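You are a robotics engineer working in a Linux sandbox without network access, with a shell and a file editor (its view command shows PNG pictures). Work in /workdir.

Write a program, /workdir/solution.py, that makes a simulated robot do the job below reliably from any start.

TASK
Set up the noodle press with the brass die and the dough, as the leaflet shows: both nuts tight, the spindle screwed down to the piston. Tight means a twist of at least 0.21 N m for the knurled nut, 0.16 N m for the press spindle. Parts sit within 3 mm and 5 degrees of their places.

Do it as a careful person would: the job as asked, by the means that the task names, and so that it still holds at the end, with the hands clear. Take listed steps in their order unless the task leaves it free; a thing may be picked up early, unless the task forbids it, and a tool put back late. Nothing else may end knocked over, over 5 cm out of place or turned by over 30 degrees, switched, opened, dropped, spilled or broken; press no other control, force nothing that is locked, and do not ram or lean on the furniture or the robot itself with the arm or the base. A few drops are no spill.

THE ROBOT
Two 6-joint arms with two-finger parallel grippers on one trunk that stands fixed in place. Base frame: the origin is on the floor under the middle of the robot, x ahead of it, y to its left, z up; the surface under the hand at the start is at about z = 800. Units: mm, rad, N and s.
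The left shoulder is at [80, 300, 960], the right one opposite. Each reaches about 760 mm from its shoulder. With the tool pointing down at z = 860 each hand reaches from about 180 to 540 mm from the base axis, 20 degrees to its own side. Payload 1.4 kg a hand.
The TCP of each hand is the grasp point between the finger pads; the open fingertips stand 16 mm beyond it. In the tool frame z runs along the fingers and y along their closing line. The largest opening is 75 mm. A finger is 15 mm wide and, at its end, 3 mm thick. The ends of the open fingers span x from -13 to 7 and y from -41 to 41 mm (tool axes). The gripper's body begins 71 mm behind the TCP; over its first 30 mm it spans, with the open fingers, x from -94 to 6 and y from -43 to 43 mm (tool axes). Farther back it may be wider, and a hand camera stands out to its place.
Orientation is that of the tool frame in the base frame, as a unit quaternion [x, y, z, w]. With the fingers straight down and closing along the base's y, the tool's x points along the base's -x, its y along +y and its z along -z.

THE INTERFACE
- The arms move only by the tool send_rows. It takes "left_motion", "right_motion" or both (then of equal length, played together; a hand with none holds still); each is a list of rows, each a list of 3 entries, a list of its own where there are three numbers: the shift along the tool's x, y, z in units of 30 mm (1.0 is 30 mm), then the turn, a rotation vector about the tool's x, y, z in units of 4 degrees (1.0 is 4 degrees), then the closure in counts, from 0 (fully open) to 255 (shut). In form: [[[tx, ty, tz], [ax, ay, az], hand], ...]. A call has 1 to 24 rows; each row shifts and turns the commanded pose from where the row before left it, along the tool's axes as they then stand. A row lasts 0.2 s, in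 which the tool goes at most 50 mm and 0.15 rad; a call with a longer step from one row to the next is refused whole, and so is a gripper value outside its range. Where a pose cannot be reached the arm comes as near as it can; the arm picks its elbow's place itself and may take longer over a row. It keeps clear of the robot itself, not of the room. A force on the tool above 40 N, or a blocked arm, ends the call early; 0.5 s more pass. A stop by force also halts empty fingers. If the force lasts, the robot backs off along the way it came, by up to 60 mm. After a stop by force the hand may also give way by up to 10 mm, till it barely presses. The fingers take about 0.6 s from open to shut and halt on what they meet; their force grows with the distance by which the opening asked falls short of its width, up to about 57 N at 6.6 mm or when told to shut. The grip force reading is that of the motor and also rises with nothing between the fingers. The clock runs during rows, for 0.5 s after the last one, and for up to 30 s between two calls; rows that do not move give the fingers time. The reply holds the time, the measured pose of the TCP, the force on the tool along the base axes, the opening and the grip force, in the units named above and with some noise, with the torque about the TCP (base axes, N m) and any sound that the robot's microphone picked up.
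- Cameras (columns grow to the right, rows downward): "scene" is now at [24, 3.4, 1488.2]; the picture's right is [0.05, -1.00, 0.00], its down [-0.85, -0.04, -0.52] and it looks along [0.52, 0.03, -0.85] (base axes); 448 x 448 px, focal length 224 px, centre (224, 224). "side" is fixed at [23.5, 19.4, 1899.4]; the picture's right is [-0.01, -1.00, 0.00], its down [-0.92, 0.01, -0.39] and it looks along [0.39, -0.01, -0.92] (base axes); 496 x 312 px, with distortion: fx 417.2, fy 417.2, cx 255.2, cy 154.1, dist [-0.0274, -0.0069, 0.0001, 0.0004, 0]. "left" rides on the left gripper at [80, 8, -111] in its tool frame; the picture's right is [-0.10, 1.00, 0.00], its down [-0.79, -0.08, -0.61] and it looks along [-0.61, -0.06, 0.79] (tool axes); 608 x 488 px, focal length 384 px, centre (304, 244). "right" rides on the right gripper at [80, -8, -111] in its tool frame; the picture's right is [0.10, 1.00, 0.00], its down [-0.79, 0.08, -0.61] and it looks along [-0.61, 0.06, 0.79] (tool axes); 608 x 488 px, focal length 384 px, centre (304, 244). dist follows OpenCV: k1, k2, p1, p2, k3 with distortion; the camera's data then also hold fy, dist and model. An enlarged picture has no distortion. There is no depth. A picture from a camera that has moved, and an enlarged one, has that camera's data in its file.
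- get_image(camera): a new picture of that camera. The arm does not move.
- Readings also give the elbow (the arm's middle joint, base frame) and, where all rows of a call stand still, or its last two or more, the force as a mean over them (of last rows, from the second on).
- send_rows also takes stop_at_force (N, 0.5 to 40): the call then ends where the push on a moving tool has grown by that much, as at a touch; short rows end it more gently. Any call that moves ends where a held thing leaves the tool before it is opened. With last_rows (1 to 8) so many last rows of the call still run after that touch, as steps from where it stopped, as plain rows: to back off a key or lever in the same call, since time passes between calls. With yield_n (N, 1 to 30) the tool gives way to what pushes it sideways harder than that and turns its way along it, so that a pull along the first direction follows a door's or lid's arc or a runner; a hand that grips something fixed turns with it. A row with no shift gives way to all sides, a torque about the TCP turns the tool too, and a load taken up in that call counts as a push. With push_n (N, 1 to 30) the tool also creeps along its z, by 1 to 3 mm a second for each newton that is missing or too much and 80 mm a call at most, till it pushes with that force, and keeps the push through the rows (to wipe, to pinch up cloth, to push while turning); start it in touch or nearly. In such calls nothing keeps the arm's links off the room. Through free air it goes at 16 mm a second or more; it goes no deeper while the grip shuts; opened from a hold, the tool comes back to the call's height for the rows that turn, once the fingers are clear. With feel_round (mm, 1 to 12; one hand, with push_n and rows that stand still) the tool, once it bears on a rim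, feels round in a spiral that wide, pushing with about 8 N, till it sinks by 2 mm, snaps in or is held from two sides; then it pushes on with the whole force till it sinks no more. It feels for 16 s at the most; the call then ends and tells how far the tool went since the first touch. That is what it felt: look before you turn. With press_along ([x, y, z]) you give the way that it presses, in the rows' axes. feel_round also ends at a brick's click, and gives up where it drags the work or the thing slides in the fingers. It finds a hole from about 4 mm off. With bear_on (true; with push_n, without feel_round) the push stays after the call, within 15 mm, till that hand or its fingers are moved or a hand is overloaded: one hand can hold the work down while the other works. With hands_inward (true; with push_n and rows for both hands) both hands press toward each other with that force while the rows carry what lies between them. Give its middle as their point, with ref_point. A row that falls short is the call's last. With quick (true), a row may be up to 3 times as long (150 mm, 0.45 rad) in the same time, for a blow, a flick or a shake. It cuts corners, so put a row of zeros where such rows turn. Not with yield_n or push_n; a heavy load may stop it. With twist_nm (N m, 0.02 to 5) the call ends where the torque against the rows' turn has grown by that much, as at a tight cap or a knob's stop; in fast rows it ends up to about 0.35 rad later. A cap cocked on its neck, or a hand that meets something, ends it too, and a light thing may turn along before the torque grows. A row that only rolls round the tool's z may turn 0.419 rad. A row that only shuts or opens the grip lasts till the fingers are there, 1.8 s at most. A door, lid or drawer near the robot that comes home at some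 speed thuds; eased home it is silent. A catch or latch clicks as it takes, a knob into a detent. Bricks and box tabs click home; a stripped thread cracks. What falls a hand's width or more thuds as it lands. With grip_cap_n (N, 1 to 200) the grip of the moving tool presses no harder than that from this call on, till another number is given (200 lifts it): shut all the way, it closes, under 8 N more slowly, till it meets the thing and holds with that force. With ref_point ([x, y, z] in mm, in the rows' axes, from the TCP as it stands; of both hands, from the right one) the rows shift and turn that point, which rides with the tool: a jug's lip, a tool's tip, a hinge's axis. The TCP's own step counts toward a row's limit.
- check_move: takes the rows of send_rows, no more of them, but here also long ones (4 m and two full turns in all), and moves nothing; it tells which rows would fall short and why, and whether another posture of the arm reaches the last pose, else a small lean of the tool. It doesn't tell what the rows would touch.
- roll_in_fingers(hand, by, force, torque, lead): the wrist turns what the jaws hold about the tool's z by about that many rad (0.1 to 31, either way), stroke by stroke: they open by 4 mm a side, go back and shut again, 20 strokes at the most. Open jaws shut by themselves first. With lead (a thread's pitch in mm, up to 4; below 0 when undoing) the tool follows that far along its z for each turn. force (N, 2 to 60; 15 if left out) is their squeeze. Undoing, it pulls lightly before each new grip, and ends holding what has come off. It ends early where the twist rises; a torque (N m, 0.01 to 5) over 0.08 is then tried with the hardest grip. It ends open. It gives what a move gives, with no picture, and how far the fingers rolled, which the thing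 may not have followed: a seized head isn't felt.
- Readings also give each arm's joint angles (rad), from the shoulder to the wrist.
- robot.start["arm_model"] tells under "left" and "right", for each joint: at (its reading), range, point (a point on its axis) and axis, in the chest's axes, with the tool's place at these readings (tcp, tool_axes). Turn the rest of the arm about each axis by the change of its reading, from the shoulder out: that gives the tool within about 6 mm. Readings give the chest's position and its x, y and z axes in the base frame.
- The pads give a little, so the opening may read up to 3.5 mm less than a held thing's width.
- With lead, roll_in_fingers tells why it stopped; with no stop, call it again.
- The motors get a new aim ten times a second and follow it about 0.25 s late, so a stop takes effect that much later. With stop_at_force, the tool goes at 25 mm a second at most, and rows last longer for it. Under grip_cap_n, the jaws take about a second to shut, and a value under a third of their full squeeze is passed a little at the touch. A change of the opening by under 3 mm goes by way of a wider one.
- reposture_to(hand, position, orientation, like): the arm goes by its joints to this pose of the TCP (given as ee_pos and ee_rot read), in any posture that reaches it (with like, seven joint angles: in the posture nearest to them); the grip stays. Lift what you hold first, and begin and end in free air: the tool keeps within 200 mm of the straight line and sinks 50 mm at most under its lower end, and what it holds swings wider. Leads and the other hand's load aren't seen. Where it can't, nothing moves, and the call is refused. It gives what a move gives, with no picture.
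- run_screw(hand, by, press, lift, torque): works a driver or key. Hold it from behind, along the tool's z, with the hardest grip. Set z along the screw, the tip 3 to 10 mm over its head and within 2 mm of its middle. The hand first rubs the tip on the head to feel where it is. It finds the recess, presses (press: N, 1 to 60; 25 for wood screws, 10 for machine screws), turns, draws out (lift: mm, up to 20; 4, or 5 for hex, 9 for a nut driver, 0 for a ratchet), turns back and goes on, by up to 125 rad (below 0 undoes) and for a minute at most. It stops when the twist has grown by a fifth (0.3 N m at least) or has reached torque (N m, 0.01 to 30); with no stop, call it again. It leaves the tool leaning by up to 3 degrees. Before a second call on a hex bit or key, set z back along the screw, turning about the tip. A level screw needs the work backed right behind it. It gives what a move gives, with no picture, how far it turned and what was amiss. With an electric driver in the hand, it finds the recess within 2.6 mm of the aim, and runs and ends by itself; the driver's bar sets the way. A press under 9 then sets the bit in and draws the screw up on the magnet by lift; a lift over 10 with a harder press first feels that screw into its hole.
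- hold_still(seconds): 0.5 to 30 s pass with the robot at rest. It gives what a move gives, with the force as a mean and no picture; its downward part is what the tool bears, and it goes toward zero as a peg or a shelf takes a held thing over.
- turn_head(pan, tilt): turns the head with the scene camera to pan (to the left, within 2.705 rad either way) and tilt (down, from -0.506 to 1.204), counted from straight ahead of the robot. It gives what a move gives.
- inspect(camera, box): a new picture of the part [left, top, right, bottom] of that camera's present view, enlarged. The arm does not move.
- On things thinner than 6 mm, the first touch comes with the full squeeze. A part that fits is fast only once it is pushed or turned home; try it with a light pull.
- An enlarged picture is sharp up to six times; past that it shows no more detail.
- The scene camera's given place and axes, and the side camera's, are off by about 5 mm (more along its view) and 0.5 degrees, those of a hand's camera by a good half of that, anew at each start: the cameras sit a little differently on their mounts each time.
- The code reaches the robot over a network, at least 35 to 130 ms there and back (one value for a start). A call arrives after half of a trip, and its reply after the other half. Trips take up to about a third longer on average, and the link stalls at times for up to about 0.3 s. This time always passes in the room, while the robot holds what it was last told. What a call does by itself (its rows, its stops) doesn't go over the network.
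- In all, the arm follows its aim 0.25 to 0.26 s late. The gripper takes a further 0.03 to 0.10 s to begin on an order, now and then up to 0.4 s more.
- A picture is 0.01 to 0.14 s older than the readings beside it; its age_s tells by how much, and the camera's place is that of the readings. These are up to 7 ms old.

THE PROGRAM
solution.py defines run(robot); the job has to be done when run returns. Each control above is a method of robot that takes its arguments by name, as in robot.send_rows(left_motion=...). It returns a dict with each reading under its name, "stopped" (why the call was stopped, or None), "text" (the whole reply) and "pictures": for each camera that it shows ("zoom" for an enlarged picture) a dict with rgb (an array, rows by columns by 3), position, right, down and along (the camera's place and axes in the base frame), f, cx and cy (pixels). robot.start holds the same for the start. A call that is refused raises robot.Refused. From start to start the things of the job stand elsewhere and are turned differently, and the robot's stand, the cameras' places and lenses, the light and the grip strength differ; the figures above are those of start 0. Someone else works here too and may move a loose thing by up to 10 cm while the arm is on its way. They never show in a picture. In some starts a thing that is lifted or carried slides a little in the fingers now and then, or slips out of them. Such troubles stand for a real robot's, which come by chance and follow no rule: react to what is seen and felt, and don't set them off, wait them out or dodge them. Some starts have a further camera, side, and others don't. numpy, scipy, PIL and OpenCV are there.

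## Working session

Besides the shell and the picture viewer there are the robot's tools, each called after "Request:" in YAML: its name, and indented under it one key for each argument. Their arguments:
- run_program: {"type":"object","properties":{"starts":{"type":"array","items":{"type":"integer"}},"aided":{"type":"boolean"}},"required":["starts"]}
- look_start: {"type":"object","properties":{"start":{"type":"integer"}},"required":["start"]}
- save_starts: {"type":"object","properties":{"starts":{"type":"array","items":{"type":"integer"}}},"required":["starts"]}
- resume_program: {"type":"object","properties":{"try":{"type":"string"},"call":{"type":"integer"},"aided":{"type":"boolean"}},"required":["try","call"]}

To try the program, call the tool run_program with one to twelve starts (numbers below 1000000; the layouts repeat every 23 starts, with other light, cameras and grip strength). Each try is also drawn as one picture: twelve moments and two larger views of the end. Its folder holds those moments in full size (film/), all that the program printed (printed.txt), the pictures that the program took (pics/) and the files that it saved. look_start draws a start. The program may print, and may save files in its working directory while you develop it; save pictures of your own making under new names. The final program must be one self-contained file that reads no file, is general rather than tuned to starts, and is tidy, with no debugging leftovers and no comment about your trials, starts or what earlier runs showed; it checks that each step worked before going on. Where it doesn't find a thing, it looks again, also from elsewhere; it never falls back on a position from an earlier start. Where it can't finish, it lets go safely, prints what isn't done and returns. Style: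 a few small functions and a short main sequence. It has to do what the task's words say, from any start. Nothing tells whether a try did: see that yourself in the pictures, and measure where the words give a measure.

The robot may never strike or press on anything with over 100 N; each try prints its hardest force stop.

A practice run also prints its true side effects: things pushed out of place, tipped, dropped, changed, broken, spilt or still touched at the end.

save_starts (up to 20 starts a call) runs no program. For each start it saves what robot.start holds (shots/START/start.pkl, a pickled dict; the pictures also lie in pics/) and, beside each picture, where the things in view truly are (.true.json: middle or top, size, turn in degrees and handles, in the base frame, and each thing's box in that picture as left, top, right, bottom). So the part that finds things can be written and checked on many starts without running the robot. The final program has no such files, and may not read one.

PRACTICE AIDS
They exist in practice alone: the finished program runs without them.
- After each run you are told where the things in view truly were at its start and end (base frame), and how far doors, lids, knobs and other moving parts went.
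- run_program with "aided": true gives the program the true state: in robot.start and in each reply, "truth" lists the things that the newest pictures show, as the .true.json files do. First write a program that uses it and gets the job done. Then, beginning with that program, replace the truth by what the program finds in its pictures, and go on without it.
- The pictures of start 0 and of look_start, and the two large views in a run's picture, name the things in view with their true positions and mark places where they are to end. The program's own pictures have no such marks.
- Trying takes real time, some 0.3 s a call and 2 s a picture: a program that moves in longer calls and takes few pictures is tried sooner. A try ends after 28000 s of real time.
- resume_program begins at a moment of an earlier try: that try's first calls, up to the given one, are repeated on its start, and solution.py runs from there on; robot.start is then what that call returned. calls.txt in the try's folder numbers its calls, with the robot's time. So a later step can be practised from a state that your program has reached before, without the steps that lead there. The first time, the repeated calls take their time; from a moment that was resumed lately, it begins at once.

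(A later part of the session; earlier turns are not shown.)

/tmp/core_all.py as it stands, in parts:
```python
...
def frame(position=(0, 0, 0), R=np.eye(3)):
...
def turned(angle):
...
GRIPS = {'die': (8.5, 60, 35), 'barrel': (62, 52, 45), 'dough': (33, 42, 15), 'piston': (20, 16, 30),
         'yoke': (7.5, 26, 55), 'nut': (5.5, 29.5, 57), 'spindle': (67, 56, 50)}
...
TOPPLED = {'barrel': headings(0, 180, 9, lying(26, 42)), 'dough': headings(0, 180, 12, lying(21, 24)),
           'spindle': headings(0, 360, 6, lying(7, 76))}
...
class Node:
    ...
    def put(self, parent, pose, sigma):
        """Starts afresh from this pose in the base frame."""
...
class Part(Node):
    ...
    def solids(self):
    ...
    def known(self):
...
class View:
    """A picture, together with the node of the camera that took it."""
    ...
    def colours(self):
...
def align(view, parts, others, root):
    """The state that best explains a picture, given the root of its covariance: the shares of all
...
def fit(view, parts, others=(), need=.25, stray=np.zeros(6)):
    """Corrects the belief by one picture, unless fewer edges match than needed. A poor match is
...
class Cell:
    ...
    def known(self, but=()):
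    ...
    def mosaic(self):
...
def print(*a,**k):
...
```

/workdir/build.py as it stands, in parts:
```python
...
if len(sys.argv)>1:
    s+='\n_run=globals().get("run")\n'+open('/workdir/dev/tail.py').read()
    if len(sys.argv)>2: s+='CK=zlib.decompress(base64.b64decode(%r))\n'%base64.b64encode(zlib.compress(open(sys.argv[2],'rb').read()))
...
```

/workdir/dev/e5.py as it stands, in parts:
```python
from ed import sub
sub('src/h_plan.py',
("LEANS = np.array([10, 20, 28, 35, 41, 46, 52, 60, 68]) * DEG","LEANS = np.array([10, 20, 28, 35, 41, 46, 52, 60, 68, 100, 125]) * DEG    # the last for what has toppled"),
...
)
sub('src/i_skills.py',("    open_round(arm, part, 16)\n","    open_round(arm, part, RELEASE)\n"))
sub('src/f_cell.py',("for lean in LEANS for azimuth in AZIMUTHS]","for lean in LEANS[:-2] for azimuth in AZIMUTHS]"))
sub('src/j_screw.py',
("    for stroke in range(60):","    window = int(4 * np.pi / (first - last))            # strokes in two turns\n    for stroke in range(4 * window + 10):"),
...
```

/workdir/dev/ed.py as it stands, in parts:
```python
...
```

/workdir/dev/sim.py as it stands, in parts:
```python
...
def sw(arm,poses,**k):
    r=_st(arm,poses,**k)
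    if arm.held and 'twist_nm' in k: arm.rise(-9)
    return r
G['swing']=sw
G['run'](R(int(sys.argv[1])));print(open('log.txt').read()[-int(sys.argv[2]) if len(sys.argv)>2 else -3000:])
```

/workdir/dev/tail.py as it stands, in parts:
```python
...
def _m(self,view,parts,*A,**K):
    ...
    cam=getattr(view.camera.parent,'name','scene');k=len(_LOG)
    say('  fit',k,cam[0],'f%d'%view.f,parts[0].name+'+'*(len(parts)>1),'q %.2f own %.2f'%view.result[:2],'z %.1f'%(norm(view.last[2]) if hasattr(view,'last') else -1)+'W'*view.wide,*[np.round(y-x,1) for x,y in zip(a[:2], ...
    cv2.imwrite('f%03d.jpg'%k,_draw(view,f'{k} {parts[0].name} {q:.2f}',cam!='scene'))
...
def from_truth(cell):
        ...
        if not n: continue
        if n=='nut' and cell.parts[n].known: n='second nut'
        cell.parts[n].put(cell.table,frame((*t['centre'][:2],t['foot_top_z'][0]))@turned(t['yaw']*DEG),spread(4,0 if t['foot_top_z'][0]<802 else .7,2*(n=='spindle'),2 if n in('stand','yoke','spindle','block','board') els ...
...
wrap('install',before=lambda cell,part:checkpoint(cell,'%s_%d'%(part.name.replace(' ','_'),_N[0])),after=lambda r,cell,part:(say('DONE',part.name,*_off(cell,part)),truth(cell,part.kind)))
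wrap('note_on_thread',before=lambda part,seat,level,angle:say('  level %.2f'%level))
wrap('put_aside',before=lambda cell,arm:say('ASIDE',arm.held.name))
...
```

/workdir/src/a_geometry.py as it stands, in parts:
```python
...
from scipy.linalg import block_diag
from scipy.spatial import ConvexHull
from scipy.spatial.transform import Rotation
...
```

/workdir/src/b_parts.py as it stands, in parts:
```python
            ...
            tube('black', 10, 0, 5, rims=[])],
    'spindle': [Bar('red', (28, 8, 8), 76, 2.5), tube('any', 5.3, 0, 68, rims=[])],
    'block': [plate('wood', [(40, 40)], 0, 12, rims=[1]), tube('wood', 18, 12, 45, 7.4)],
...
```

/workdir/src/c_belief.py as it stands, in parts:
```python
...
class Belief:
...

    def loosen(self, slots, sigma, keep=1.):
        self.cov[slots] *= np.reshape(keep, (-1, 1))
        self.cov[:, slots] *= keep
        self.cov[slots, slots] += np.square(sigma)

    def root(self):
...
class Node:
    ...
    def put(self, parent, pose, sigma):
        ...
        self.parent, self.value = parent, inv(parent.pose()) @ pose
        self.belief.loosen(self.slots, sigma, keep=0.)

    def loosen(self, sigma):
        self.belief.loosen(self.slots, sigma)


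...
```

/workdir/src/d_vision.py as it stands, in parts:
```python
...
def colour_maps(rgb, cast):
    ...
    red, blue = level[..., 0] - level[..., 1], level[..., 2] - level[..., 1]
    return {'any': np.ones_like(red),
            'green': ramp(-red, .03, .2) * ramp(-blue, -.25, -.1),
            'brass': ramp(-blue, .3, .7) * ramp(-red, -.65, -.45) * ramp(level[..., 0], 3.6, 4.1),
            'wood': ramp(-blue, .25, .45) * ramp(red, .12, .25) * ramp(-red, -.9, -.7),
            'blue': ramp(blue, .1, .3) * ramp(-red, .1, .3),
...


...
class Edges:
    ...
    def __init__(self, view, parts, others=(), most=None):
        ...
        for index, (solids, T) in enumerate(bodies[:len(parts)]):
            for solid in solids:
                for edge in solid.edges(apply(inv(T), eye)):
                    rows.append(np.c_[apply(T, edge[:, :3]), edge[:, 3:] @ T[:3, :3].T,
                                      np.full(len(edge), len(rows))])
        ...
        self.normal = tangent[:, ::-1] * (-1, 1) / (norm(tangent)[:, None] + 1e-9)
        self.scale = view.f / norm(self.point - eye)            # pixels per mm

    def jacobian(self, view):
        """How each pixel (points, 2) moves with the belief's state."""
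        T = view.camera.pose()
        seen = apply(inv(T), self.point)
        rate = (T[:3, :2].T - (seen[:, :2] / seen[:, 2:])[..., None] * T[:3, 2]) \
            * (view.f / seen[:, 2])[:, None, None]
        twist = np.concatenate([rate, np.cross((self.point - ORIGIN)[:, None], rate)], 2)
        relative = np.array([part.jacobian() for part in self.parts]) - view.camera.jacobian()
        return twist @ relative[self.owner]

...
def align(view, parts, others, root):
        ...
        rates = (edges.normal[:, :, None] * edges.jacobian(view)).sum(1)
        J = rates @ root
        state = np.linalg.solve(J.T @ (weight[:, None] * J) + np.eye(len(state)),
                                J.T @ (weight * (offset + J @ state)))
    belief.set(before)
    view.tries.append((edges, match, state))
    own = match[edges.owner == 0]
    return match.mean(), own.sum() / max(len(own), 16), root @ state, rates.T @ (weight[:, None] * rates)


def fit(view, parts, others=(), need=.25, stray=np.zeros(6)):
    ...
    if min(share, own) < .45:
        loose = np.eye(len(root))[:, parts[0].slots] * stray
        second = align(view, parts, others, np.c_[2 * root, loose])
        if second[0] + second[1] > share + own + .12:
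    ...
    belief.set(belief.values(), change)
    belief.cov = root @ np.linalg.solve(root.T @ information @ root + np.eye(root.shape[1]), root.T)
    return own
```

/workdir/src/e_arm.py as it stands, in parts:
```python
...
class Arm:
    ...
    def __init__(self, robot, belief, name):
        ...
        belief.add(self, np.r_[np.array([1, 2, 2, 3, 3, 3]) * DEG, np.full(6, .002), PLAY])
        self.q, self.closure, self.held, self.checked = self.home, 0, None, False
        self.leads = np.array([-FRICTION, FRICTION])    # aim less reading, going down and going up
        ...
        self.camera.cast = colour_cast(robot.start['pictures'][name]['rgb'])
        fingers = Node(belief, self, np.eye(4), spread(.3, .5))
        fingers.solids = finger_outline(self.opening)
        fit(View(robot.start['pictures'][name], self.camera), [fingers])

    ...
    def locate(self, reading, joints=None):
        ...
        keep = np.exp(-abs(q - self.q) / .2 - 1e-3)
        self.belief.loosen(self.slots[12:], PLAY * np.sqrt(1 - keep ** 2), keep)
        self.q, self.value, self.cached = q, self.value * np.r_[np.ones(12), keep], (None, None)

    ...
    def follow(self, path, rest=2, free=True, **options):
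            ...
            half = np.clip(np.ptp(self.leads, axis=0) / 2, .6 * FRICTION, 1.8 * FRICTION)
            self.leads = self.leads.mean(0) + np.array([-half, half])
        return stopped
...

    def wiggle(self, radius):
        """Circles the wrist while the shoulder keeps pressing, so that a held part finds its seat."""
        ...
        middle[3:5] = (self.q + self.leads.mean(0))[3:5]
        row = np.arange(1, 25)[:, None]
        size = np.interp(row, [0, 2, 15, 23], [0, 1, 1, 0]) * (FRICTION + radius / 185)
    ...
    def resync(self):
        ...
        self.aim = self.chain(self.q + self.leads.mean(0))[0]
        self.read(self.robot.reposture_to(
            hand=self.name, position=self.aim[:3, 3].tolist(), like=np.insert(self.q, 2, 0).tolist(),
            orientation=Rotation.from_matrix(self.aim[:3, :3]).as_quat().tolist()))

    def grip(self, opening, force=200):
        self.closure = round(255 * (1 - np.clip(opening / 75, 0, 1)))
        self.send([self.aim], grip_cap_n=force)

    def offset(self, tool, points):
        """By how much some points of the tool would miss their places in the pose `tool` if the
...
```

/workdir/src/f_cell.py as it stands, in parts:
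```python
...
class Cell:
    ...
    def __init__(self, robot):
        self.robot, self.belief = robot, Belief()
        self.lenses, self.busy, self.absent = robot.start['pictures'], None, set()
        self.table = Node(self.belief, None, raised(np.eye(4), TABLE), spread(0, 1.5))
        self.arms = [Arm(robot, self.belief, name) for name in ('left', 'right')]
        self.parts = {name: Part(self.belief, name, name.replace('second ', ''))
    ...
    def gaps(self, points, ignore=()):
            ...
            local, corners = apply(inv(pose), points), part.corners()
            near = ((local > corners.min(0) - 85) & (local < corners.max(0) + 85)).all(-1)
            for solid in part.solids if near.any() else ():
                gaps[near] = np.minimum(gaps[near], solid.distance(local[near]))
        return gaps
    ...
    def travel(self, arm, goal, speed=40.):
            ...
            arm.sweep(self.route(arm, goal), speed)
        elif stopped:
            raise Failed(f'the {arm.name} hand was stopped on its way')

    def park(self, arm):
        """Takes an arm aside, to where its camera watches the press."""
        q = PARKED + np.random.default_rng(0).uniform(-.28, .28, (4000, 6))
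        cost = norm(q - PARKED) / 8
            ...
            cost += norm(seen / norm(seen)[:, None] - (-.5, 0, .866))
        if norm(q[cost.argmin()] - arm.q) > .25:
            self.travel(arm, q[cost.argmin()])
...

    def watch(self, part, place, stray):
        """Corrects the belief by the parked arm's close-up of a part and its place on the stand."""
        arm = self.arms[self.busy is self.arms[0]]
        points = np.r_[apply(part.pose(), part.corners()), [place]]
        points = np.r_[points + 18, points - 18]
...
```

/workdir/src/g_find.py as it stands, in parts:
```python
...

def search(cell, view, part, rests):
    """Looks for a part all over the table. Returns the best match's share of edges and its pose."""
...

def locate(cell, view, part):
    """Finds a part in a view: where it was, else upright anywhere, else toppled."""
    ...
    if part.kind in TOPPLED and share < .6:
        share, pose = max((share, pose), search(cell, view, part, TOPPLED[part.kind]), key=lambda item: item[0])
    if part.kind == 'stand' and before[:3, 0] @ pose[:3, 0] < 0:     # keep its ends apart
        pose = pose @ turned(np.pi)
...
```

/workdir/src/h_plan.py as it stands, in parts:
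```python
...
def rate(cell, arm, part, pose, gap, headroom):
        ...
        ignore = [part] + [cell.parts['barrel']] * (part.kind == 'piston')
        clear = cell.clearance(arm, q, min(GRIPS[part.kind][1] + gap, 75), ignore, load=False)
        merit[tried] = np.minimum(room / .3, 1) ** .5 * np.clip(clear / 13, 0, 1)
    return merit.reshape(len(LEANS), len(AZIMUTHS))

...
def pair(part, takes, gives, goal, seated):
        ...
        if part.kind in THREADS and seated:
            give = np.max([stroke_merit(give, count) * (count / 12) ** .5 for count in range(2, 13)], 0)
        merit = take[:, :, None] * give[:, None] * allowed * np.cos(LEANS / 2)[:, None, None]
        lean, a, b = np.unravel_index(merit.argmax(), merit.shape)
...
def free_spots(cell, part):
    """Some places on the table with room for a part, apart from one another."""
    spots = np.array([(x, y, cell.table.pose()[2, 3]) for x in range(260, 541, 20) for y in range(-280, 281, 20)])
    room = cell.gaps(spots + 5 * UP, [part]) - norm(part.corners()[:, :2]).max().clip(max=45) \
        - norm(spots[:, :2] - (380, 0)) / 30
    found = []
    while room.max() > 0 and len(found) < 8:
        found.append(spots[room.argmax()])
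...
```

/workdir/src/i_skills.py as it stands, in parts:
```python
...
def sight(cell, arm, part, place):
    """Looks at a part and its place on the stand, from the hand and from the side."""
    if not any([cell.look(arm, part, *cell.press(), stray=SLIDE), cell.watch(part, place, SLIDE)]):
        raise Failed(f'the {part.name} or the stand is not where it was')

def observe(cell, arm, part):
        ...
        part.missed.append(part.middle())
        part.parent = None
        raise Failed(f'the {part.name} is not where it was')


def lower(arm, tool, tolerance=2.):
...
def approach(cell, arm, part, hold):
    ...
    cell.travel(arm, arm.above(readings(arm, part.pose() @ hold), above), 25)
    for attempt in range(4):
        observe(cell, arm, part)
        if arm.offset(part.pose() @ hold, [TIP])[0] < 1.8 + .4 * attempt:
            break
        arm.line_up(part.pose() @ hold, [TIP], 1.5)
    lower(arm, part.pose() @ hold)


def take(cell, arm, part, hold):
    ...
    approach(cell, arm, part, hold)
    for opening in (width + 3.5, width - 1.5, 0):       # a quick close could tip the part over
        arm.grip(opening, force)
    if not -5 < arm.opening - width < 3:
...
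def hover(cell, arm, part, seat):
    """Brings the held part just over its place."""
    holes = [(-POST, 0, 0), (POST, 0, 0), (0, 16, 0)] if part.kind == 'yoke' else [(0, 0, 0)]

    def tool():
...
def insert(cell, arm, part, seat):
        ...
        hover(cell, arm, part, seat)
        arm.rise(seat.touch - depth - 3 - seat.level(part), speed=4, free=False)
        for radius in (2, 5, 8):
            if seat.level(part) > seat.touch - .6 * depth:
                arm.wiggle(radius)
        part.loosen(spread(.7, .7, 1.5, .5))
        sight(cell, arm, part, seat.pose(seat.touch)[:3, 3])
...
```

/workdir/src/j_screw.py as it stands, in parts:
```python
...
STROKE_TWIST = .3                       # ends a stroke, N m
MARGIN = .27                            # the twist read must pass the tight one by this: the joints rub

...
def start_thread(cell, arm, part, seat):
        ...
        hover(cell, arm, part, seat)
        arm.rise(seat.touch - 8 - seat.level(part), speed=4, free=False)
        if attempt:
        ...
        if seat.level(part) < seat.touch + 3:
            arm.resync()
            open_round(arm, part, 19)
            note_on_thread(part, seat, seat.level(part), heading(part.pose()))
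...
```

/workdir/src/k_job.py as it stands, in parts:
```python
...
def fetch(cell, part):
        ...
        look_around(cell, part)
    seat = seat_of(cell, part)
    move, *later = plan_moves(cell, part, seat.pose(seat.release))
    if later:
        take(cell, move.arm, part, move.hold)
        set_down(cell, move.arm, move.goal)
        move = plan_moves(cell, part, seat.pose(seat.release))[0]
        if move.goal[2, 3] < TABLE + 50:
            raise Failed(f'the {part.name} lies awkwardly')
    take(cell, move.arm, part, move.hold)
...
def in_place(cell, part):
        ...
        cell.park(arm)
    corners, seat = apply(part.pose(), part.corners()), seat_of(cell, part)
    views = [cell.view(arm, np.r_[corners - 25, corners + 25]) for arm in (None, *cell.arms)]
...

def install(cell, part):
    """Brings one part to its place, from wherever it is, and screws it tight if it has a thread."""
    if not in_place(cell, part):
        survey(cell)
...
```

View /workdir/v/a.png

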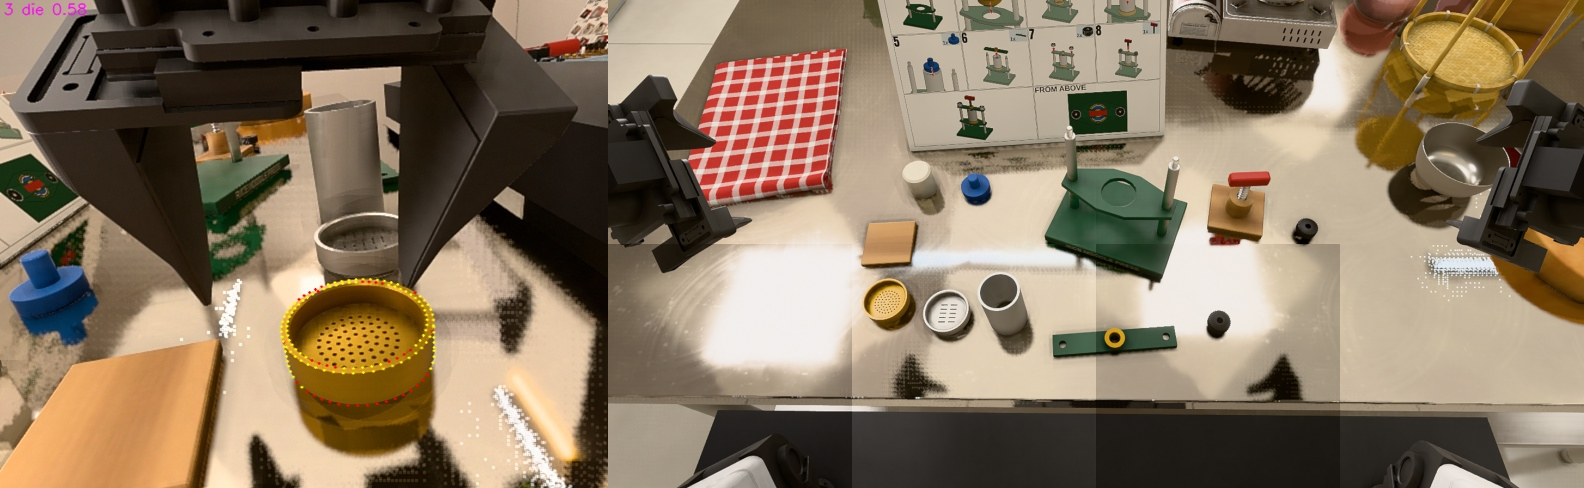

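```bash
cd /workdir/dev; cat > e6.py <<'E'
from ed import sub
sub('src/c_belief.py',
("""    def loosen(self, slots, sigma, keep=1.):""","""    def loosen(self, slots, root, keep=1.):"""),
("        self.cov[slots, slots] += np.square(sigma)\n","        self.cov[np.ix_(slots, slots)] += root @ root.T\n"),
("self.belief.loosen(self.slots, sigma, keep=0.)","self.belief.loosen(self.slots, np.diag(sigma), keep=0.)"),
("""    def loosen(self, sigma):
        self.belief.loosen(self.slots, sigma)
""","""    def freedom(self):
        \"\"\"Takes from a change of pose what a grip forbids: a held part slides only between the pads.\"\"\"
        if not isinstance(self.parent, Arm):
            return np.eye(6)
        closing = np.outer(self.value[1, :3], self.value[1, :3])
        return block_diag(np.eye(3) - .85 * closing, .3 * np.eye(3) + .7 * closing)

    def loosen(self, sigma):
        self.belief.loosen(self.slots, self.freedom() * sigma)
"""))
sub('src/e_arm.py',
("self.belief.loosen(self.slots[12:], PLAY * np.sqrt(1 - keep ** 2), keep)","self.belief.loosen(self.slots[12:], np.diag(PLAY * np.sqrt(1 - keep ** 2)), keep)"),
("self.q, self.closure, self.held, self.checked = self.home, 0, None, False","self.q, self.closure, self.held = self.home, 0, None\n        self.checked, self.adrift = False, False"),
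("            if stopped:\n                self.resync()\n            if self.held and self.closure == 255 and self.opening < 6:",
 "            if stopped or self.adrift:\n                self.resync()\n            if self.held and self.closure == 255 and (self.opening < 6 or 'left the tool' in str(stopped)):"),
("self.leads = self.leads.mean(0) + np.array([-half, half])","self.leads = self.leads.mean(0).clip(-.015, .015) + np.array([-half, half])"),
(("    def wiggle(","        row = np.arange(1, 25)"),'''    def wiggle(self, centre, radius):
        """Circles the wrist round some readings while the shoulder keeps pressing, so that a held
        part finds its seat."""
        middle = self.solve(self.aim, self.q)[0][0]
        middle[3:5] = (centre + self.leads.mean(0))[3:5]
'''),
(("        self.read(self.robot.reposture_to(","    def grip("),'''        try:
            self.read(self.robot.reposture_to(
                hand=self.name, position=self.aim[:3, 3].tolist(), like=np.insert(self.q, 2, 0).tolist(),
                orientation=Rotation.from_matrix(self.aim[:3, :3]).as_quat().tolist()))
            self.adrift = False
        except self.robot.Refused:                      # too near the body; once more after the next move
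            self.adrift = True

'''))
sub('src/d_vision.py',
("""        self.scale = view.f / norm(self.point - eye)            # pixels per mm
""","""        self.scale = view.f / norm(self.point - eye)            # pixels per mm

    def swelling(self):
        \"\"\"How far each edge would shift if its part were a little larger than its model.\"\"\"
        columns = np.zeros((len(self.point), len(self.parts)))
        for index in set(self.owner):
            own = self.owner == index
            outward = self.pixel[own] - self.pixel[own].mean(0)
            columns[own, index] = (self.normal[own] * outward).sum(1) / (norm(outward).mean() + 1)
        return .4 * self.scale[:, None] * columns
"""),
("""        J = rates @ root
        state = np.linalg.solve(J.T @ (weight[:, None] * J) + np.eye(len(state)),
                                J.T @ (weight * (offset + J @ state)))
""","""        sizes, J = edges.swelling(), rates @ root
        weighted = weight * rates.T - (weight * rates.T) @ sizes @ np.linalg.solve(
            weight * sizes.T @ sizes + np.eye(len(parts)), weight * sizes.T)
        state = np.linalg.solve(root.T @ weighted @ J + np.eye(len(state)),
                                root.T @ weighted @ (offset + J @ state))
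"""),
("root @ state, rates.T @ (weight[:, None] * rates)","root @ state, weighted @ rates"),
("""        loose = np.eye(len(root))[:, parts[0].slots] * stray
""","""        ray = apply(inv(parts[0].pose()), view.camera.pose()[:3, 3])
        seen = np.eye(3) - np.outer(ray, ray) / (ray @ ray) * (norm(ray) > 300)     # depth is not, from afar
        loose = np.eye(len(root))[:, parts[0].slots] @ parts[0].freedom() @ block_diag(seen, np.eye(3)) * stray
"""),
("""            for solid in solids:
                for edge in solid.edges(apply(inv(T), eye)):
""","""            sharp = view.f > 2 * norm(T[:3, 3] - eye)           # a thread then has no plain outline
            for solid in solids:
                for edge in () if sharp and solid.colour == 'thread' else solid.edges(apply(inv(T), eye)):
"""),
("    return {'any': np.ones_like(red),","    return {'any': np.ones_like(red), 'thread': np.ones_like(red),"),
(("    belief.cov = root @ np.linalg.solve(root.T @ information",None),'''    belief.cov = root @ np.linalg.solve(root.T @ information @ root + np.eye(root.shape[1]), root.T)
    if parts[0].kind == 'spindle':
        fit_thread(view, parts[0])
    return own


def fit_thread(view, spindle):
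    """Corrects the belief by where the spindle's thread shows, which is known by its pitch."""
    belief, T, eye = spindle.belief, spindle.pose(), view.camera.pose()[:3, 3]
    side = np.cross(T[:3, 2], eye - T[:3, 3])
    if view.f * norm(side) < 1.2 * norm(eye - T[:3, 3]) ** 2:
        return
    side /= norm(side)
    heights, steps = np.arange(0, 68, .5), np.arange(-30, 30.1, .25)
    pixels = view.project(apply(T, heights[:, None] * UP)[:, None] + steps[:, None] * side)
    strip = view.sample(view.image, pixels).mean(2)
    rows, offsets = [], []
    for first in range(2, 96, 13):
        band = slice(first, first + 40)
        waves = [abs(np.hanning(40) * np.exp(2j * np.pi * heights[band] / pitch) @ strip[band]) / 10
                 for pitch in (THREADS['spindle'][0], 10)]
        stripes = ramp(waves[0] - .5 * waves[1], 2, 8) * view.contains(pixels[band]).all(0)
        across = abs(np.arange(-10, 10.1, .25))
        score = np.convolve(stripes, np.where(across < 7, 1, -1) / 55, 'same')
        if score.max() > .5:
            offsets.append(steps[score > score.max() - .08].mean())
            point = apply(T, heights[band].mean() * UP)
            rows.append(np.r_[side, np.cross(point - ORIGIN, side)]
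                        @ (spindle.jacobian() - view.camera.jacobian()))
    view.tries.append((view.tries[-1][0], view.tries[-1][1], view.tries[-1][2], offsets))
    if len(rows) > 1 and abs(np.diff(offsets)).max() < 3:
        J = np.array(rows)
        gain = belief.cov @ J.T @ inv(J @ belief.cov @ J.T + .5 * np.eye(len(J)))
        belief.set(belief.values(), gain @ offsets)
        belief.cov -= gain @ J @ belief.cov
'''))
sub('src/d_vision.py',("    view.tries.append((view.tries[-1][0], view.tries[-1][1], view.tries[-1][2], offsets))\n","    view.result += (np.round(offsets, 1),)\n"))
sub('src/e_arm.py',("fingers = Node(belief, self, np.eye(4), spread(.3, .5))\n        fingers.solids = finger_outline(self.opening)","fingers = Node(belief, self, np.eye(4), spread(.3, .5))\n        fingers.kind, fingers.solids = 'fingers', finger_outline(self.opening)"))
sub('src/b_parts.py',("tube('any', 5.3, 0, 68, rims=[])","tube('thread', 5.3, 0, 68, rims=[])"))
sub('src/f_cell.py',
("""                gaps[near] = np.minimum(gaps[near], solid.distance(local[near]))""",
"""                margin = 45 * (part in self.arms)           # the robot keeps its arms apart
                gaps[near] = np.minimum(gaps[near], solid.distance(local[near]) - margin)"""),
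("""            near = ((local > corners.min(0) - 85) & (local < corners.max(0) + 85)).all(-1)""",
"""            near = ((local > corners.min(0) - 100) & (local < corners.max(0) + 100)).all(-1)"""),
(("        q = PARKED + np.random","        if norm(q[cost.argmin()]"),'''        q = PARKED + np.random.default_rng(0).uniform(-1, 1, (6000, 6)) * (.2, .2, .3, .33, .5, .3)
        cost, tools = norm(q - PARKED) / 8, arm.chain(arm.true(q))[0]
        if self.parts['stand'].known:
            seen = apply(inv(tools), [apply(self.parts['stand'].pose(), 170 * UP)])[:, 0]
            sight = seen - arm.mount[:3, 3]
            cost += norm(sight / norm(sight)[:, None] - (-.28, 0, .96)) - norm(seen).clip(max=350) / 1500
'''),
("        self.lenses, self.busy, self.absent = robot.start['pictures'], None, set()\n","        self.lenses, self.busy, self.absent = robot.start['pictures'], None, set()\n        self.footing = []                   # points where things have stood, so on the table\n"),
)
sub('src/g_find.py',
("        part.parent = None\n    return part.known","        part.parent = None\n    else:\n        cell.footing.append(part.pose()[:2, 3])\n    return part.known"))
sub('src/h_plan.py',
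("        merit[tried] = np.minimum(room / .3, 1) ** .5 * np.clip(clear / 13, 0, 1)\n",
"""        reach = tools[tried, :3, 3] - arm.points[0] - 40 * UP      # lowered by the shoulder, the hand drifts
        drift = abs(reach[:, 2] * (reach[:, :2] * tools[tried, :2, 1]).sum(1)) / norm(reach[:, :2]) ** 2
        merit[tried] = np.minimum(room / .3, 1) ** .5 * np.clip(clear / 13, 0, 1) / (1 + 4 * drift ** 2)
"""),
("            give = np.max([stroke_merit(give, count) * (count / 12) ** .5 for count in range(2, 13)], 0)\n",
 "            give = np.max([stroke_merit(give, count) * (count / 4) ** .5 for count in (2, 3, 4)], 0)\n            give *= np.cos(LEANS.clip(max=1.2))[:, None] ** .5\n"),
("    found = []\n    while room.max()","    room *= Delaunay(cell.footing).find_simplex(spots[:, :2]) >= 0\n    found = []\n    while room.max()"),
("for x in range(260, 541, 20)","for x in range(260, 581, 20)"))
sub('src/a_geometry.py',("import ConvexHull","import ConvexHull, Delaunay"))
sub('src/i_skills.py',
("""    for attempt in range(4):
        observe(cell, arm, part)
        if arm.offset(part.pose() @ hold, [TIP])[0] < 1.8 + .4 * attempt:
            break
        arm.line_up(part.pose() @ hold, [TIP], 1.5)
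    lower(arm, part.pose() @ hold)
""","""    for down in (False, True):
        for attempt in range(4):
            if down:
                lower(arm, part.pose() @ hold)
            observe(cell, arm, part)
            if arm.offset(part.pose() @ hold, [TIP])[0] < 1.8 + down + .4 * attempt:
                break
            arm.line_up(part.pose() @ hold, [TIP], 1.5)
"""),
("    for opening in (width + 3.5, width - 1.5, 0):       # a quick close could tip the part over\n","    for opening in (width + 4, 0):                      # a quick close could tip the part over\n"),
("""    if not any([cell.look(arm, part, *cell.press(), stray=SLIDE), cell.watch(part, place, SLIDE)]):
""","""    watchers = [None] * (part.kind == 'spindle') + [cell.arms[arm is cell.arms[0]]]
    seen = [cell.look(arm, part, *cell.press(), stray=SLIDE)]
    if not any(seen + [cell.watch(watcher, part, place, SLIDE) for watcher in watchers]):
"""),
("""    holes = [(-POST, 0, 0), (POST, 0, 0), (0, 16, 0)] if part.kind == 'yoke' else [(0, 0, 0)]
""","""    holes = {'yoke': [(-POST, 0, 0), (POST, 0, 0), (0, 16, 0)],
             'spindle': [(0, 0, 0), (0, 0, 30)]}.get(part.kind, [(0, 0, 0)])
"""),
("""        arm.rise(seat.touch - depth - 3 - seat.level(part), speed=4, free=False)
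        for radius in (2, 5, 8):
            if seat.level(part) > seat.touch - .6 * depth:
                arm.wiggle(radius)
""","""        centre = arm.q
        arm.rise(seat.touch - depth - 3 - seat.level(part), speed=4, free=False)
        for radius in (2, 5, 8):
            if seat.level(part) > seat.touch - .6 * depth:
                arm.wiggle(centre, radius)
"""))
sub('src/f_cell.py',
(("    def watch(","        points = np.r_[apply(part.pose()"),'''    def watch(self, arm, part, place, stray=np.zeros(6)):
        """Corrects the belief by a close-up, from a hand or the head, of a part and its place."""
'''))
sub('src/j_screw.py',
(("        arm.rise(seat.touch - 8","            arm.resync()\n            open_round"),'''        centre, axis = arm.q, seat.pose(0)[:3, 3]
        arm.rise(seat.touch - 8 - seat.level(part), speed=4, free=False)
        if attempt:
            arm.wiggle(centre, 1.5 * attempt)
        swing(arm, arc(raised(arm.pose(), -5), axis, -30 * DEG, step=3 * DEG), free=False, twist_nm=STROKE_TWIST)
        level = seat.level(part)
        arm.rise(PULL, speed=4, free=False)
        risen = seat.level(part) - level
        part.loosen(spread(.7, 1.5, 1.5, .5))
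        sight(cell, arm, part, seat.pose(seat.touch)[:3, 3])
        if risen < PULL / 4 and seat.level(part) < seat.touch + 3 and norm((part.pose()[:3, 3] - axis)[:2]) < 4:
'''),
("MARGIN = .27 ","PULL = 20                               # a part that has taken holds the hand when it is sent up so far\nMARGIN = .27 "))
sub('src/k_job.py',
(("    corners, seat = apply(","\n\ndef install"),'''    seat = seat_of(cell, part)
    part.loosen(SLIDE / 2)
    if not any([cell.watch(arm, part, part.middle(), SLIDE) for arm in (None, *cell.arms)]):
        part.parent = None
        return False
    top = (seat.touch if part.kind in THREADS else seat.rest) + (6 if part.kind == 'piston' else 3)
    return highest(part, seat) < top and norm(part.pose()[:2, 3] - seat.pose(0)[:2, 3]) < 3.5
'''))
sub('dev/tail.py',
("*[np.round(y-x,1) for x,y in zip(a[:2],b)])","*[np.round(y-x,1) for x,y in zip(a[:2],b)],*view.result[3:])"),
("wrap('note_on_thread'","wrap('hover',after=lambda r,cell,arm,part,seat:(say('HOVER',*_off(cell,part)),truth(cell,part.kind) if part.kind in THREADS else 0))\n_rise=Arm.rise\ndef _r(s,h,*a,**k):\n    z=s.pose()[2,3];r=_rise(s,h,*a,**k)\n    if k.get('free') is False: say('  rise %.1f did %.1f'%(h,s.pose()[2,3]-z),s.force)\n    return r\nArm.rise=_r\nwrap('note_on_thread'"))
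E
python3 e6.py; cd ..;  python3 build.py dev/m9.py; python3 dev/sim.py 11 10 >/dev/null; grep -v -E '  fit|line_up|lower|grip|level|swing|CHECK|TRUTH|SURVEY|rise|HOVER|PLACE' /tmp/simrun/log.txt | tail -25 | cut -c1-170
```

```text
         ~~~^^^^^^^^^^^^
  File "/workdir/solution.py", line 1891, in dev
    def dev(robot): _run(robot)
                    ~~~~^^^^^^^
  File "/workdir/solution.py", line 1720, in run
    if not persist(cell, lambda: install(cell, cell.parts[name])):
           ~~~~~~~^^^^^^^^^^^^^^^^^^^^^^^^^^^^^^^^^^^^^^^^^^^^^^^
  File "/workdir/solution.py", line 1708, in persist
    clear_hands(cell)
    ~~~~~~~~~~~^^^^^^
  File "/workdir/solution.py", line 1692, in clear_hands
    put_aside(cell, arm)
    ~~~~~~~~~^^^^^^^^^^^
  File "/workdir/solution.py", line 1837, in g
    r=f(*a,**k)
  File "/workdir/solution.py", line 1454, in put_aside
    for spot in free_spots(cell, part) for R in turns])
                ~~~~~~~~~~^^^^^^^^^^^^
  File "/workdir/solution.py", line 1302, in free_spots
    room *= Delaunay(cell.footing).find_simplex(spots[:, :2]) >= 0
            ~~~~~~~~^^^^^^^^^^^^^^
  File "scipy/spatial/_qhull.pyx", line 1876, in scipy.spatial._qhull.Delaunay.__init__
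ValueError: Input points array must have 2 dimensions.

  223 #275 PRINT EXC
```

```bash
cd /workdir/dev; python3 - <<'E'
from ed import sub
sub('src/g_find.py',("cell.footing.append(part.pose()[:2, 3])","cell.footing += list(apply(part.pose(), part.corners()[::5] / 5)[:, :2])"))
sub('dev/tail.py',("        if n=='nut' and cell.parts[n].known","        cell.footing.append(t['centre'][:2])\n        if n=='nut' and cell.parts[n].known"))
sub('dev/sim.py',("    if arm.held and 'twist_nm' in k: arm.rise(-9)\n",""),("G['swing']=sw\n","G['swing']=sw\n_rs=G['Arm'].rise;G['Arm'].rise=lambda s,h,*a,**k:_rs(s,2 if h==G['PULL'] else h,*a,**k)\n"))
E
cd ..;  python3 build.py dev/m9.py; python3 dev/sim.py 11 10 >/dev/null; grep -v -E '  fit|line_up|lower|grip|level|swing|CHECK|TRUTH|SURVEY|rise|HOVER|PLACE|DONE' /tmp/simrun/log.txt | tail -25 | cut -c1-170; cd dev; (python3 p1.py 0 2 5 10 13 | grep -v PRINT &  python3 p1.py 1 7 9 4 11| grep -v PRINT; wait)
```

```text
   11 #20 PLAN die 0.44 right 28 
   40 #61 PLAN barrel 0.95 left 35 
   69 #102 PLAN dough 0.87 right 52 
   95 #138 PLAN piston 0.97 right 28 
  118 #177 PLAN yoke 0.57 right 20 
  145 #216 PLAN nut 0.91 left 28 
  168 #245 STROKES left [  46.   20. -100.]
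  181 #254 STOP twist
  187 #262 STRAIN 1.00 after -1 28.5
  194 #276 PLAN second nut 0.64 right 28 
  217 #305 STROKES right [ 41.  80. -40.]
  230 #314 STOP twist
  236 #322 STRAIN 1.00 after -1 28.5
  241 #336 PLAN spindle 0.79 right 35 
  264 #369 STROKES right [ 46.  70. -20.]
  360 #451 STOP twist
  366 #460 STRAIN 1.00 after -1 55.0
0 die 44l20 bar 98l20 ? pis 97r28 yok 71r35 nut 84r35(r41,90) sec 94l20(l35,120) spi 77r41(l41,90) 8s
2 die 46l20 bar 98r20 dou 96l28 pis 96l28 yok 80r28 nut 90l28(l52,120) sec 93r20(r35,120) spi 77r41(r41,90) 11s
5 die 54l28 bar 95l35 dou 95l35 pis 95r35 yok 75l41 nut 46l46(r60,40) sec 90l28(r46,120) spi 68r52(r60,90) 10s
10 die 99l10+24r46 bar 93r41 dou 92l46 pis 93r41 yok 73r46 nut 76r46(r60,110) sec 80l41(l60,110) spi 59r60(l68,90) 13s
13 die 70l28 bar 98r20 dou 96r28 pis 98r20 yok 97r20 nut 80l41(l41,120) sec 94r20(r35,120) spi 81r35(l46,90) 8s
1 die 80l10+70l28 bar 98l20 dou 69r52 pis 95l28 yok 74l41 nut 99r10+90l28(l41,110) sec 90l28(l28,120) spi 68r52(l41,90) 17s
7 die 80l46+70r28 bar 89r41 dou 89l52 pis 96r28 yok 81r46 nut 61r46(l68,50) sec 90r28(r41,120) spi 79r41(r52,90) 13s
9 die 96l28+70r28 bar 97r28 dou 98r20 pis 98r20 yok 66r28 nut 84r28(r41,110) sec 76l46(r35,120) spi 82r35(r41,90) 14s
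4 die 57l28 bar 96l28 dou 96l28 pis 96l28 yok 71r28 nut 92r20(r35,120) sec 86l28(l52,120) spi 83r35(r41,90) 7s
11 die 43r28 bar 95l35 dou 86r52 pis 96r28 yok 56r20 nut 90l28(l46,120) sec 64r28(r41,120) spi 79r35(r46,90) 10s
```

```bash
cd /workdir/dev; python3 - <<'E'
from ed import sub
sub('src/h_plan.py',
(("        reach = tools[tried, :3, 3]","    return merit.reshape"),'''        reach = tools[tried, :3, 3] - arm.points[0] - 40 * UP      # lowered by the shoulder, the hand drifts
        drift = reach[:, 2] * (reach[:, :2] * tools[tried, :2, 1]).sum(1) / norm(reach[:, :2]) ** 2
        drift *= (part.corners()[:, 2].max() - height) / (opening - width)
        merit[tried] = np.minimum(room / .3, 1) ** .5 * np.clip(clear / 13, 0, 1) / (1 + (3 * drift) ** 4)
'''),
("        clear = cell.clearance(arm, q, min(GRIPS[part.kind][1] + gap, 75), ignore, load=False)\n","        height, width, _ = GRIPS[part.kind]\n        opening = min(width + gap, 75)\n        clear = cell.clearance(arm, q, opening, ignore, load=False)\n"))
E
cat > d4.py <<'E'
from lib import *
import builtins
G=align.__globals__
def get(r):
    r=glob.glob(f'/workdir/runs/{r}')[0];d=pickle.load(open(r+'/mosaic.pkl','rb'));cell=_loads(d['state']);cell.footing=[]
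    for p in cell.parts.values(): p.missed=[]
    return cell,View(d['pic'],cell.head),View(d['wide'],cell.head),pickle.load(open(r+'/truth.pkl','rb'))
def run_one(r):
    cell,v,w,T=get(r);out=[];t0=time.time();log={};_al=align
    def al(v,p,*a):
        x=_al(v,p,*a);log.setdefault(p[0].name,[]).append((x[1],p[0].middle()));return x
    _se=_search
    def se(*a):
        G['align']=al;x=_se(*a);G['align']=_al;return x
    G['search']=se;cell.mosaic=lambda:v;cell.view=lambda:w;cell.park=lambda a:0
    _survey(cell)
    for n in SEARCH_ORDER:
        p=cell.parts[n];ts=[t['centre'][:2] for t in T if NAMES.get(t['name'])==p.kind]
        err=lambda P:min([norm(P[:2]-t) for t in ts]+[999])<(45 if n=='leaflet' else 27)
        good=max([q for q,P in log.get(n,[]) if err(P)]+[0]);bad=max([q for q,P in log.get(n,[]) if not err(P)]+[0])
        out.append('%s%s%d/%d'%(n[:3],' ' if p.known and err(p.middle()) else '!!' if p.known else '??',good*100,bad*100))
    builtins.print(r[-2:],'%.0fs'%(time.time()-t0),*out,flush=True)
if __name__=='__main__':
    for r in sys.argv[1:]: run_one(r)
E
cat > d5.py <<'E'
from d4 import *
ims=[]
for r in sorted(glob.glob('/workdir/runs/022*/mosaic.pkl')):
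    cell,v,w,T=get(r.split('/')[3]);col=[]
    for n in sys.argv[1:]:
        t=[t for t in T if NAMES.get(t['name'])==n][0];p=cell.parts[n];suppose(cell,p,frame((*t['centre'][:2],800))@turned(t['yaw']*DEG))
        if n==sys.argv[1]:
            s=cell.parts['stand'];u=[t for t in T if 'stand' in t['name']][0];s.put(cell.table,frame((*u['centre'][:2],800))@turned(u['yaw']*DEG),spread(.5,0,0,.5));fit(v,[s])
        c=v.project(p.middle()).round().astype(int);k=View(dict(rgb=v.rgb[c[1]-48:c[1]+48,c[0]-48:c[0]+48],f=v.f,cx=v.centre[0]+.5-c[0]+48,cy=v.centre[1]+.5-c[1]+48),cell.head)
        q=align(k,[p],[],cell.belief.root())[1];k.last=k.tries[-1]
        col+=[draw(k,2,text='%.2f'%q),cv2.resize(np.uint8(255*k.colours[p.solids[0].colour])[...,None].repeat(3,2),None,fx=2,fy=2)][:1+(n=='die')]
    ims.append(np.vstack(col))
cv2.imwrite('/workdir/v/a.png',np.hstack(ims))
E
python3 d5.py die 'spare die' board
```

```text
Traceback (most recent call last):
  File "/workdir/dev/d5.py", line 10, in <module>
    q=align(k,[p],[],cell.belief.root())[1];k.last=k.tries[-1]
                                                   ~~~~~~~^^^^
IndexError: list index out of range
```

View /workdir/v/a.png

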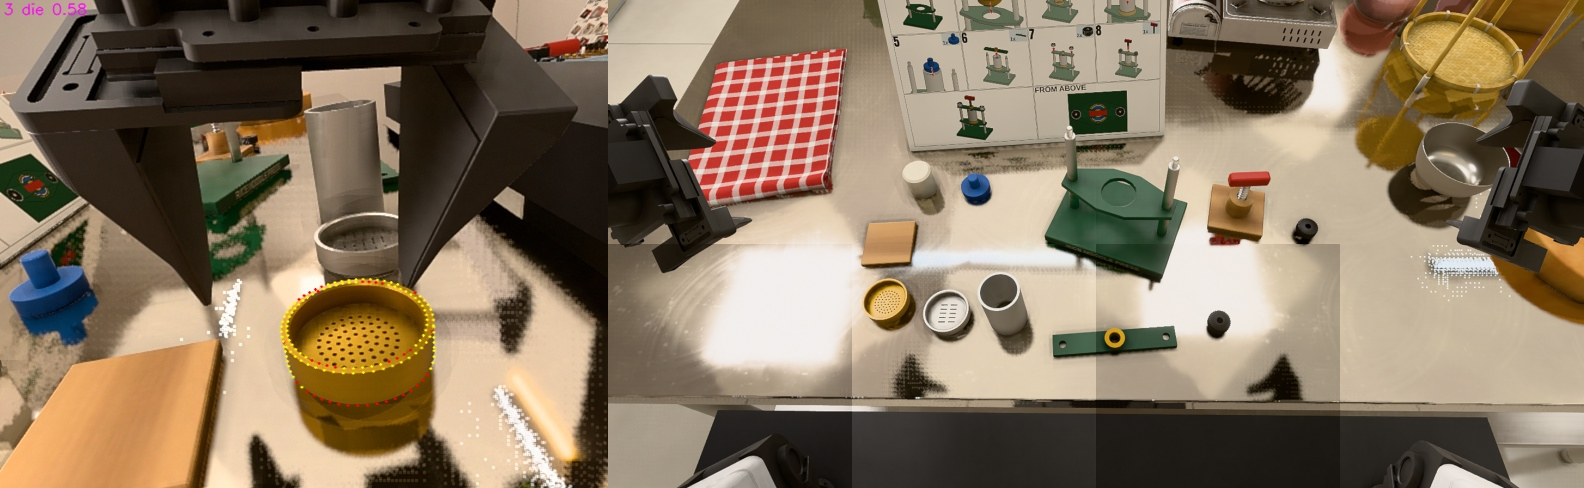

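```bash
cd /workdir/dev; sed -i 's/k.last=k.tries\[-1\]$/k.last=k.tries[-1] if k.tries else (Edges(v,[p]),[],0)/; s/c=v.project(p.middle()).round().astype(int);/c=np.clip(v.project(p.middle()).round().astype(int),48,v.size-49);/' d5.py; python3 d5.py die 'spare die' board 2>&1 | tail -3
```

```text
(no output)
```

View /workdir/v/a.png

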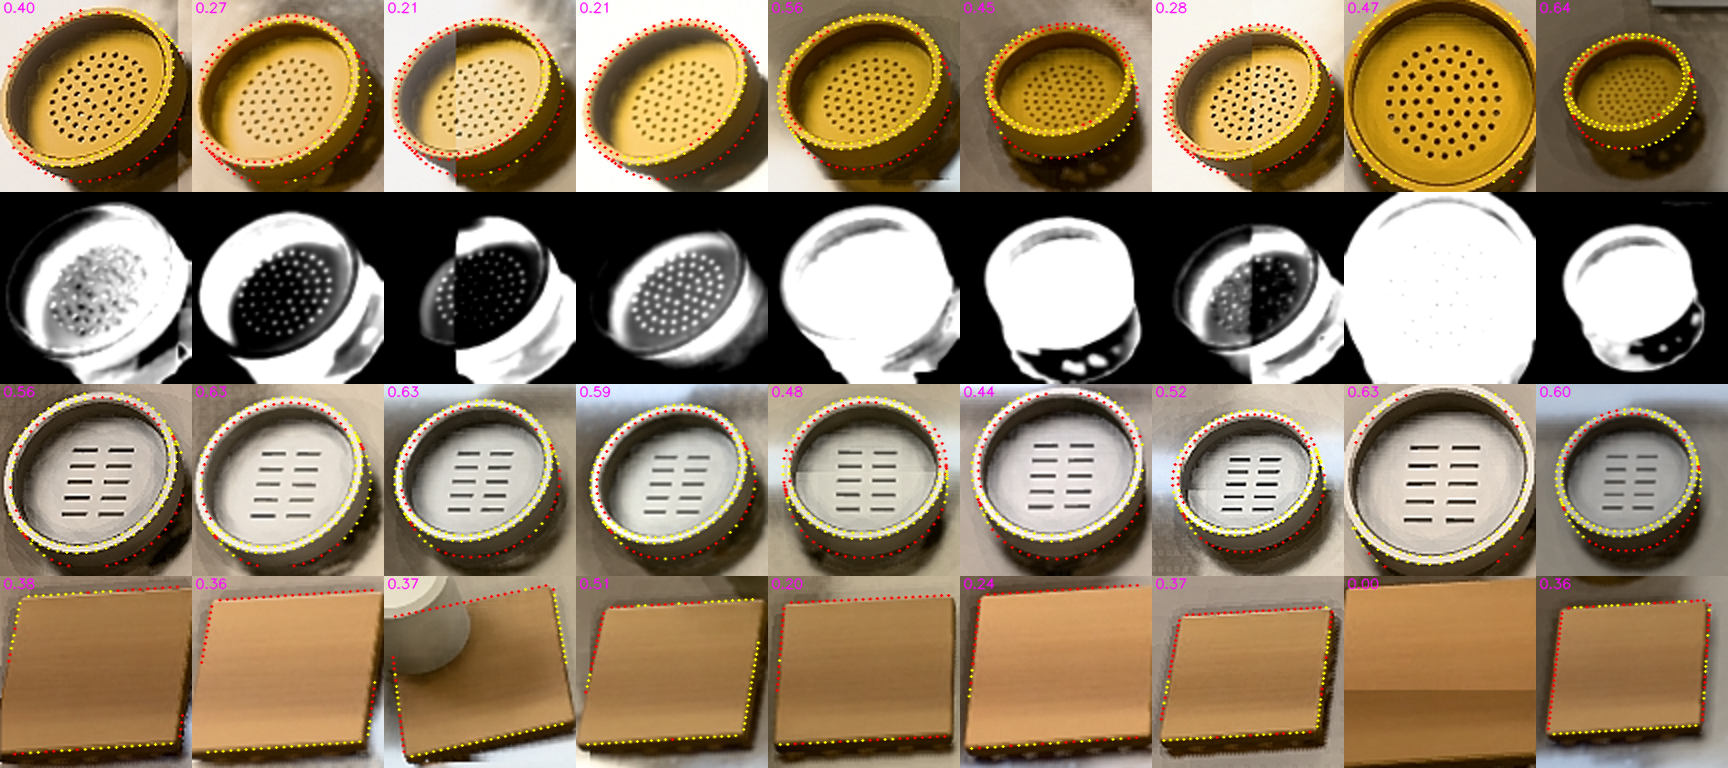

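```bash
cd /workdir/dev; python3 - <<'E'
from ed import sub
sub('src/d_vision.py',
("""            'brass': ramp(-blue, .3, .7) * ramp(-red, -.65, -.45) * ramp(level[..., 0], 3.6, 4.1),
""","""            'brass': ramp(np.exp(level[..., 1]) * (1 - np.exp(blue)), 14, 32) * ramp(-red, -.65, -.45),
"""))
sub('src/g_find.py',
(("def search(","def locate("),'''def plausible(cell, view, part):
    """From 0 to 1: a thing stands out by its colour, is not inside another, and was not missed there."""
    body, ignore = part.solids[0], [part] + [cell.parts['block']] * (part.kind == 'spindle')
    core = body.corners - body.corners.mean(0)
    points = apply(part.pose(), body.corners - np.array([.2, .6, -.6])[:, None, None] * core)
    if cell.gaps(points[:2], ignore).min() < -3:
        return 0.
    pixels = view.project(points)
    pixels[2] += 14 * view.f / 1000 * np.sign(pixels[2] - pixels[1])
    colour = view.sample(view.colours[body.colour], pixels)
    contrast = 1 if body.colour == 'any' else colour[:2].mean() - colour[2].mean()
    view.tries.append(contrast)
    return ramp(contrast, -.1, .35) * .7 ** sum(norm(part.middle() - spot) < 20 for spot in part.missed)


def search(cell, view, part, rests):
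    """Looks for a part all over the table. Returns the best match's share of edges and its pose."""
    tried = [(0., frame())]
    for pose in candidates(cell, view.half if view.f > 700 else view, part, rests)[:400]:
        if len(tried) < 7 and all(norm(pose[:3, 3] - other[:3, 3]) > 15 for _, other in tried):
            suppose(cell, part, pose)
            weight, others = plausible(cell, view, part), cell.known(but=[part]) + cell.arms
            if weight > .3:
                tried.append((weight * align(close_up(view, part), [part], others, cell.belief.root())[1], pose))
    return max(tried, key=lambda item: item[0])


'''),
("""        share, pose = max((share, pose), search(cell, view, part, TOPPLED[part.kind]), key=lambda item: item[0])
""","""        other = search(cell, view, part, TOPPLED[part.kind])
        share, pose = other if other[0] > share + .08 * (share > FOUND) else (share, pose)
"""))
sub('dev/d4.py',("log.setdefault(p[0].name,[]).append((x[1],p[0].middle()))","log.setdefault(p[0].name,[]).append((x[1]*W[0],p[0].middle(),C[0]))"),
("    _se=_search\n","""    _se=_search;W=[0];C=[0]
    def pl(cell,view,part): view.tries=[0];W[0]=_pl(cell,view,part);C[0]=view.tries[-1];return W[0]
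    G['plausible']=pl
"""),("def get(r)","_pl=plausible\ndef get(r)"),
(("        good=max(","    builtins.print"),"""        good=max([(q,c) for q,P,c in log.get(n,[]) if err(P)]+[(0,0)]);bad=max([(q,c) for q,P,c in log.get(n,[]) if not err(P)]+[(0,0)])
        out.append('%s%s%d/%d'%(n[:3],' ' if p.known and err(p.middle()) else '!!' if p.known else '??',good[0]*100,bad[0]*100)+('c%d'%(good[1]*100) if good[1]<.6 else ''))
"""))
E
(python3 d4.py 022_start{23,25,27,28,30} & python3 d4.py 022_start{32,33,34,36}; wait) 2>&1
```

```text
23 91s sta 63/13 lea!!0/65c0 blo 58/17 spi 55/42 yok 65/12 die 46/20 boa 35/25c42 pis 63/0 nut 79/38 sec 73/79 bar 64/29 spa 56/27 dou 77/25
32 144s sta 47/13 lea!!0/56c0 blo 36/21 spi 41/40 yok 50/14 die 39/10 boa 42/31c31 pis 40/0 nut 66/16 sec 58/19 bar!!30/34 spa??29/20 dou 55/31
25 136s sta 60/18 lea!!0/59c0 blo 40/19 spi 44/35 yok 65/19 die 48/16 boa??0/26c0 pis 55/5 nut 69/25 sec 66/25 bar 57/51 spa 61/24 dou 62/31
33 99s sta 66/16 lea!!0/51c0 blo 48/11 spi 61/36 yok 69/22 die 59/13 boa 44/20c33 pis 68/0 nut 81/28 sec 79/29 bar 82/29 spa 62/28 dou 77/29
27 126s sta 66/15 lea!!0/54c0 blo!!0/52c0 spi 62/31 yok 58/8 die??31/17 boa 33/27c46 pis 58/0 nut 77/37 sec 53/36 bar 52/54 spa 58/42 dou 74/29
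34 140s sta 71/44 lea!!0/54c0 blo 46/17 spi 50/37 yok 68/11 die 35/12 boa!!35/42 pis 56/0 nut 75/21 sec 45/20 bar 59/25 spa 54/20 dou 67/23
28 126s sta 59/19 lea!!0/63c0 blo 45/14 spi 40/39 yok 57/26 die??31/12 boa 46/30c45 pis 52/0 nut 49/19 sec 46/20 bar 57/28 spa 59/38 dou 70/22
36 124s sta 48/13 lea!!0/53c0 blo 50/21c57 spi 50/51 yok 50/15 die 62/30 boa 34/24c33 pis 65/0 nut 63/27 sec 60/27 bar 55/35 spa 48/30 dou 60/27
30 99s sta 55/9 lea!!0/55c0 blo!!0/42c0 spi 51/46 yok 58/19 die 49/23 boa!!34/43c41 pis 54/3 nut 64/20 sec 65/21 bar 42/37 spa 43/23 dou 80/23
```

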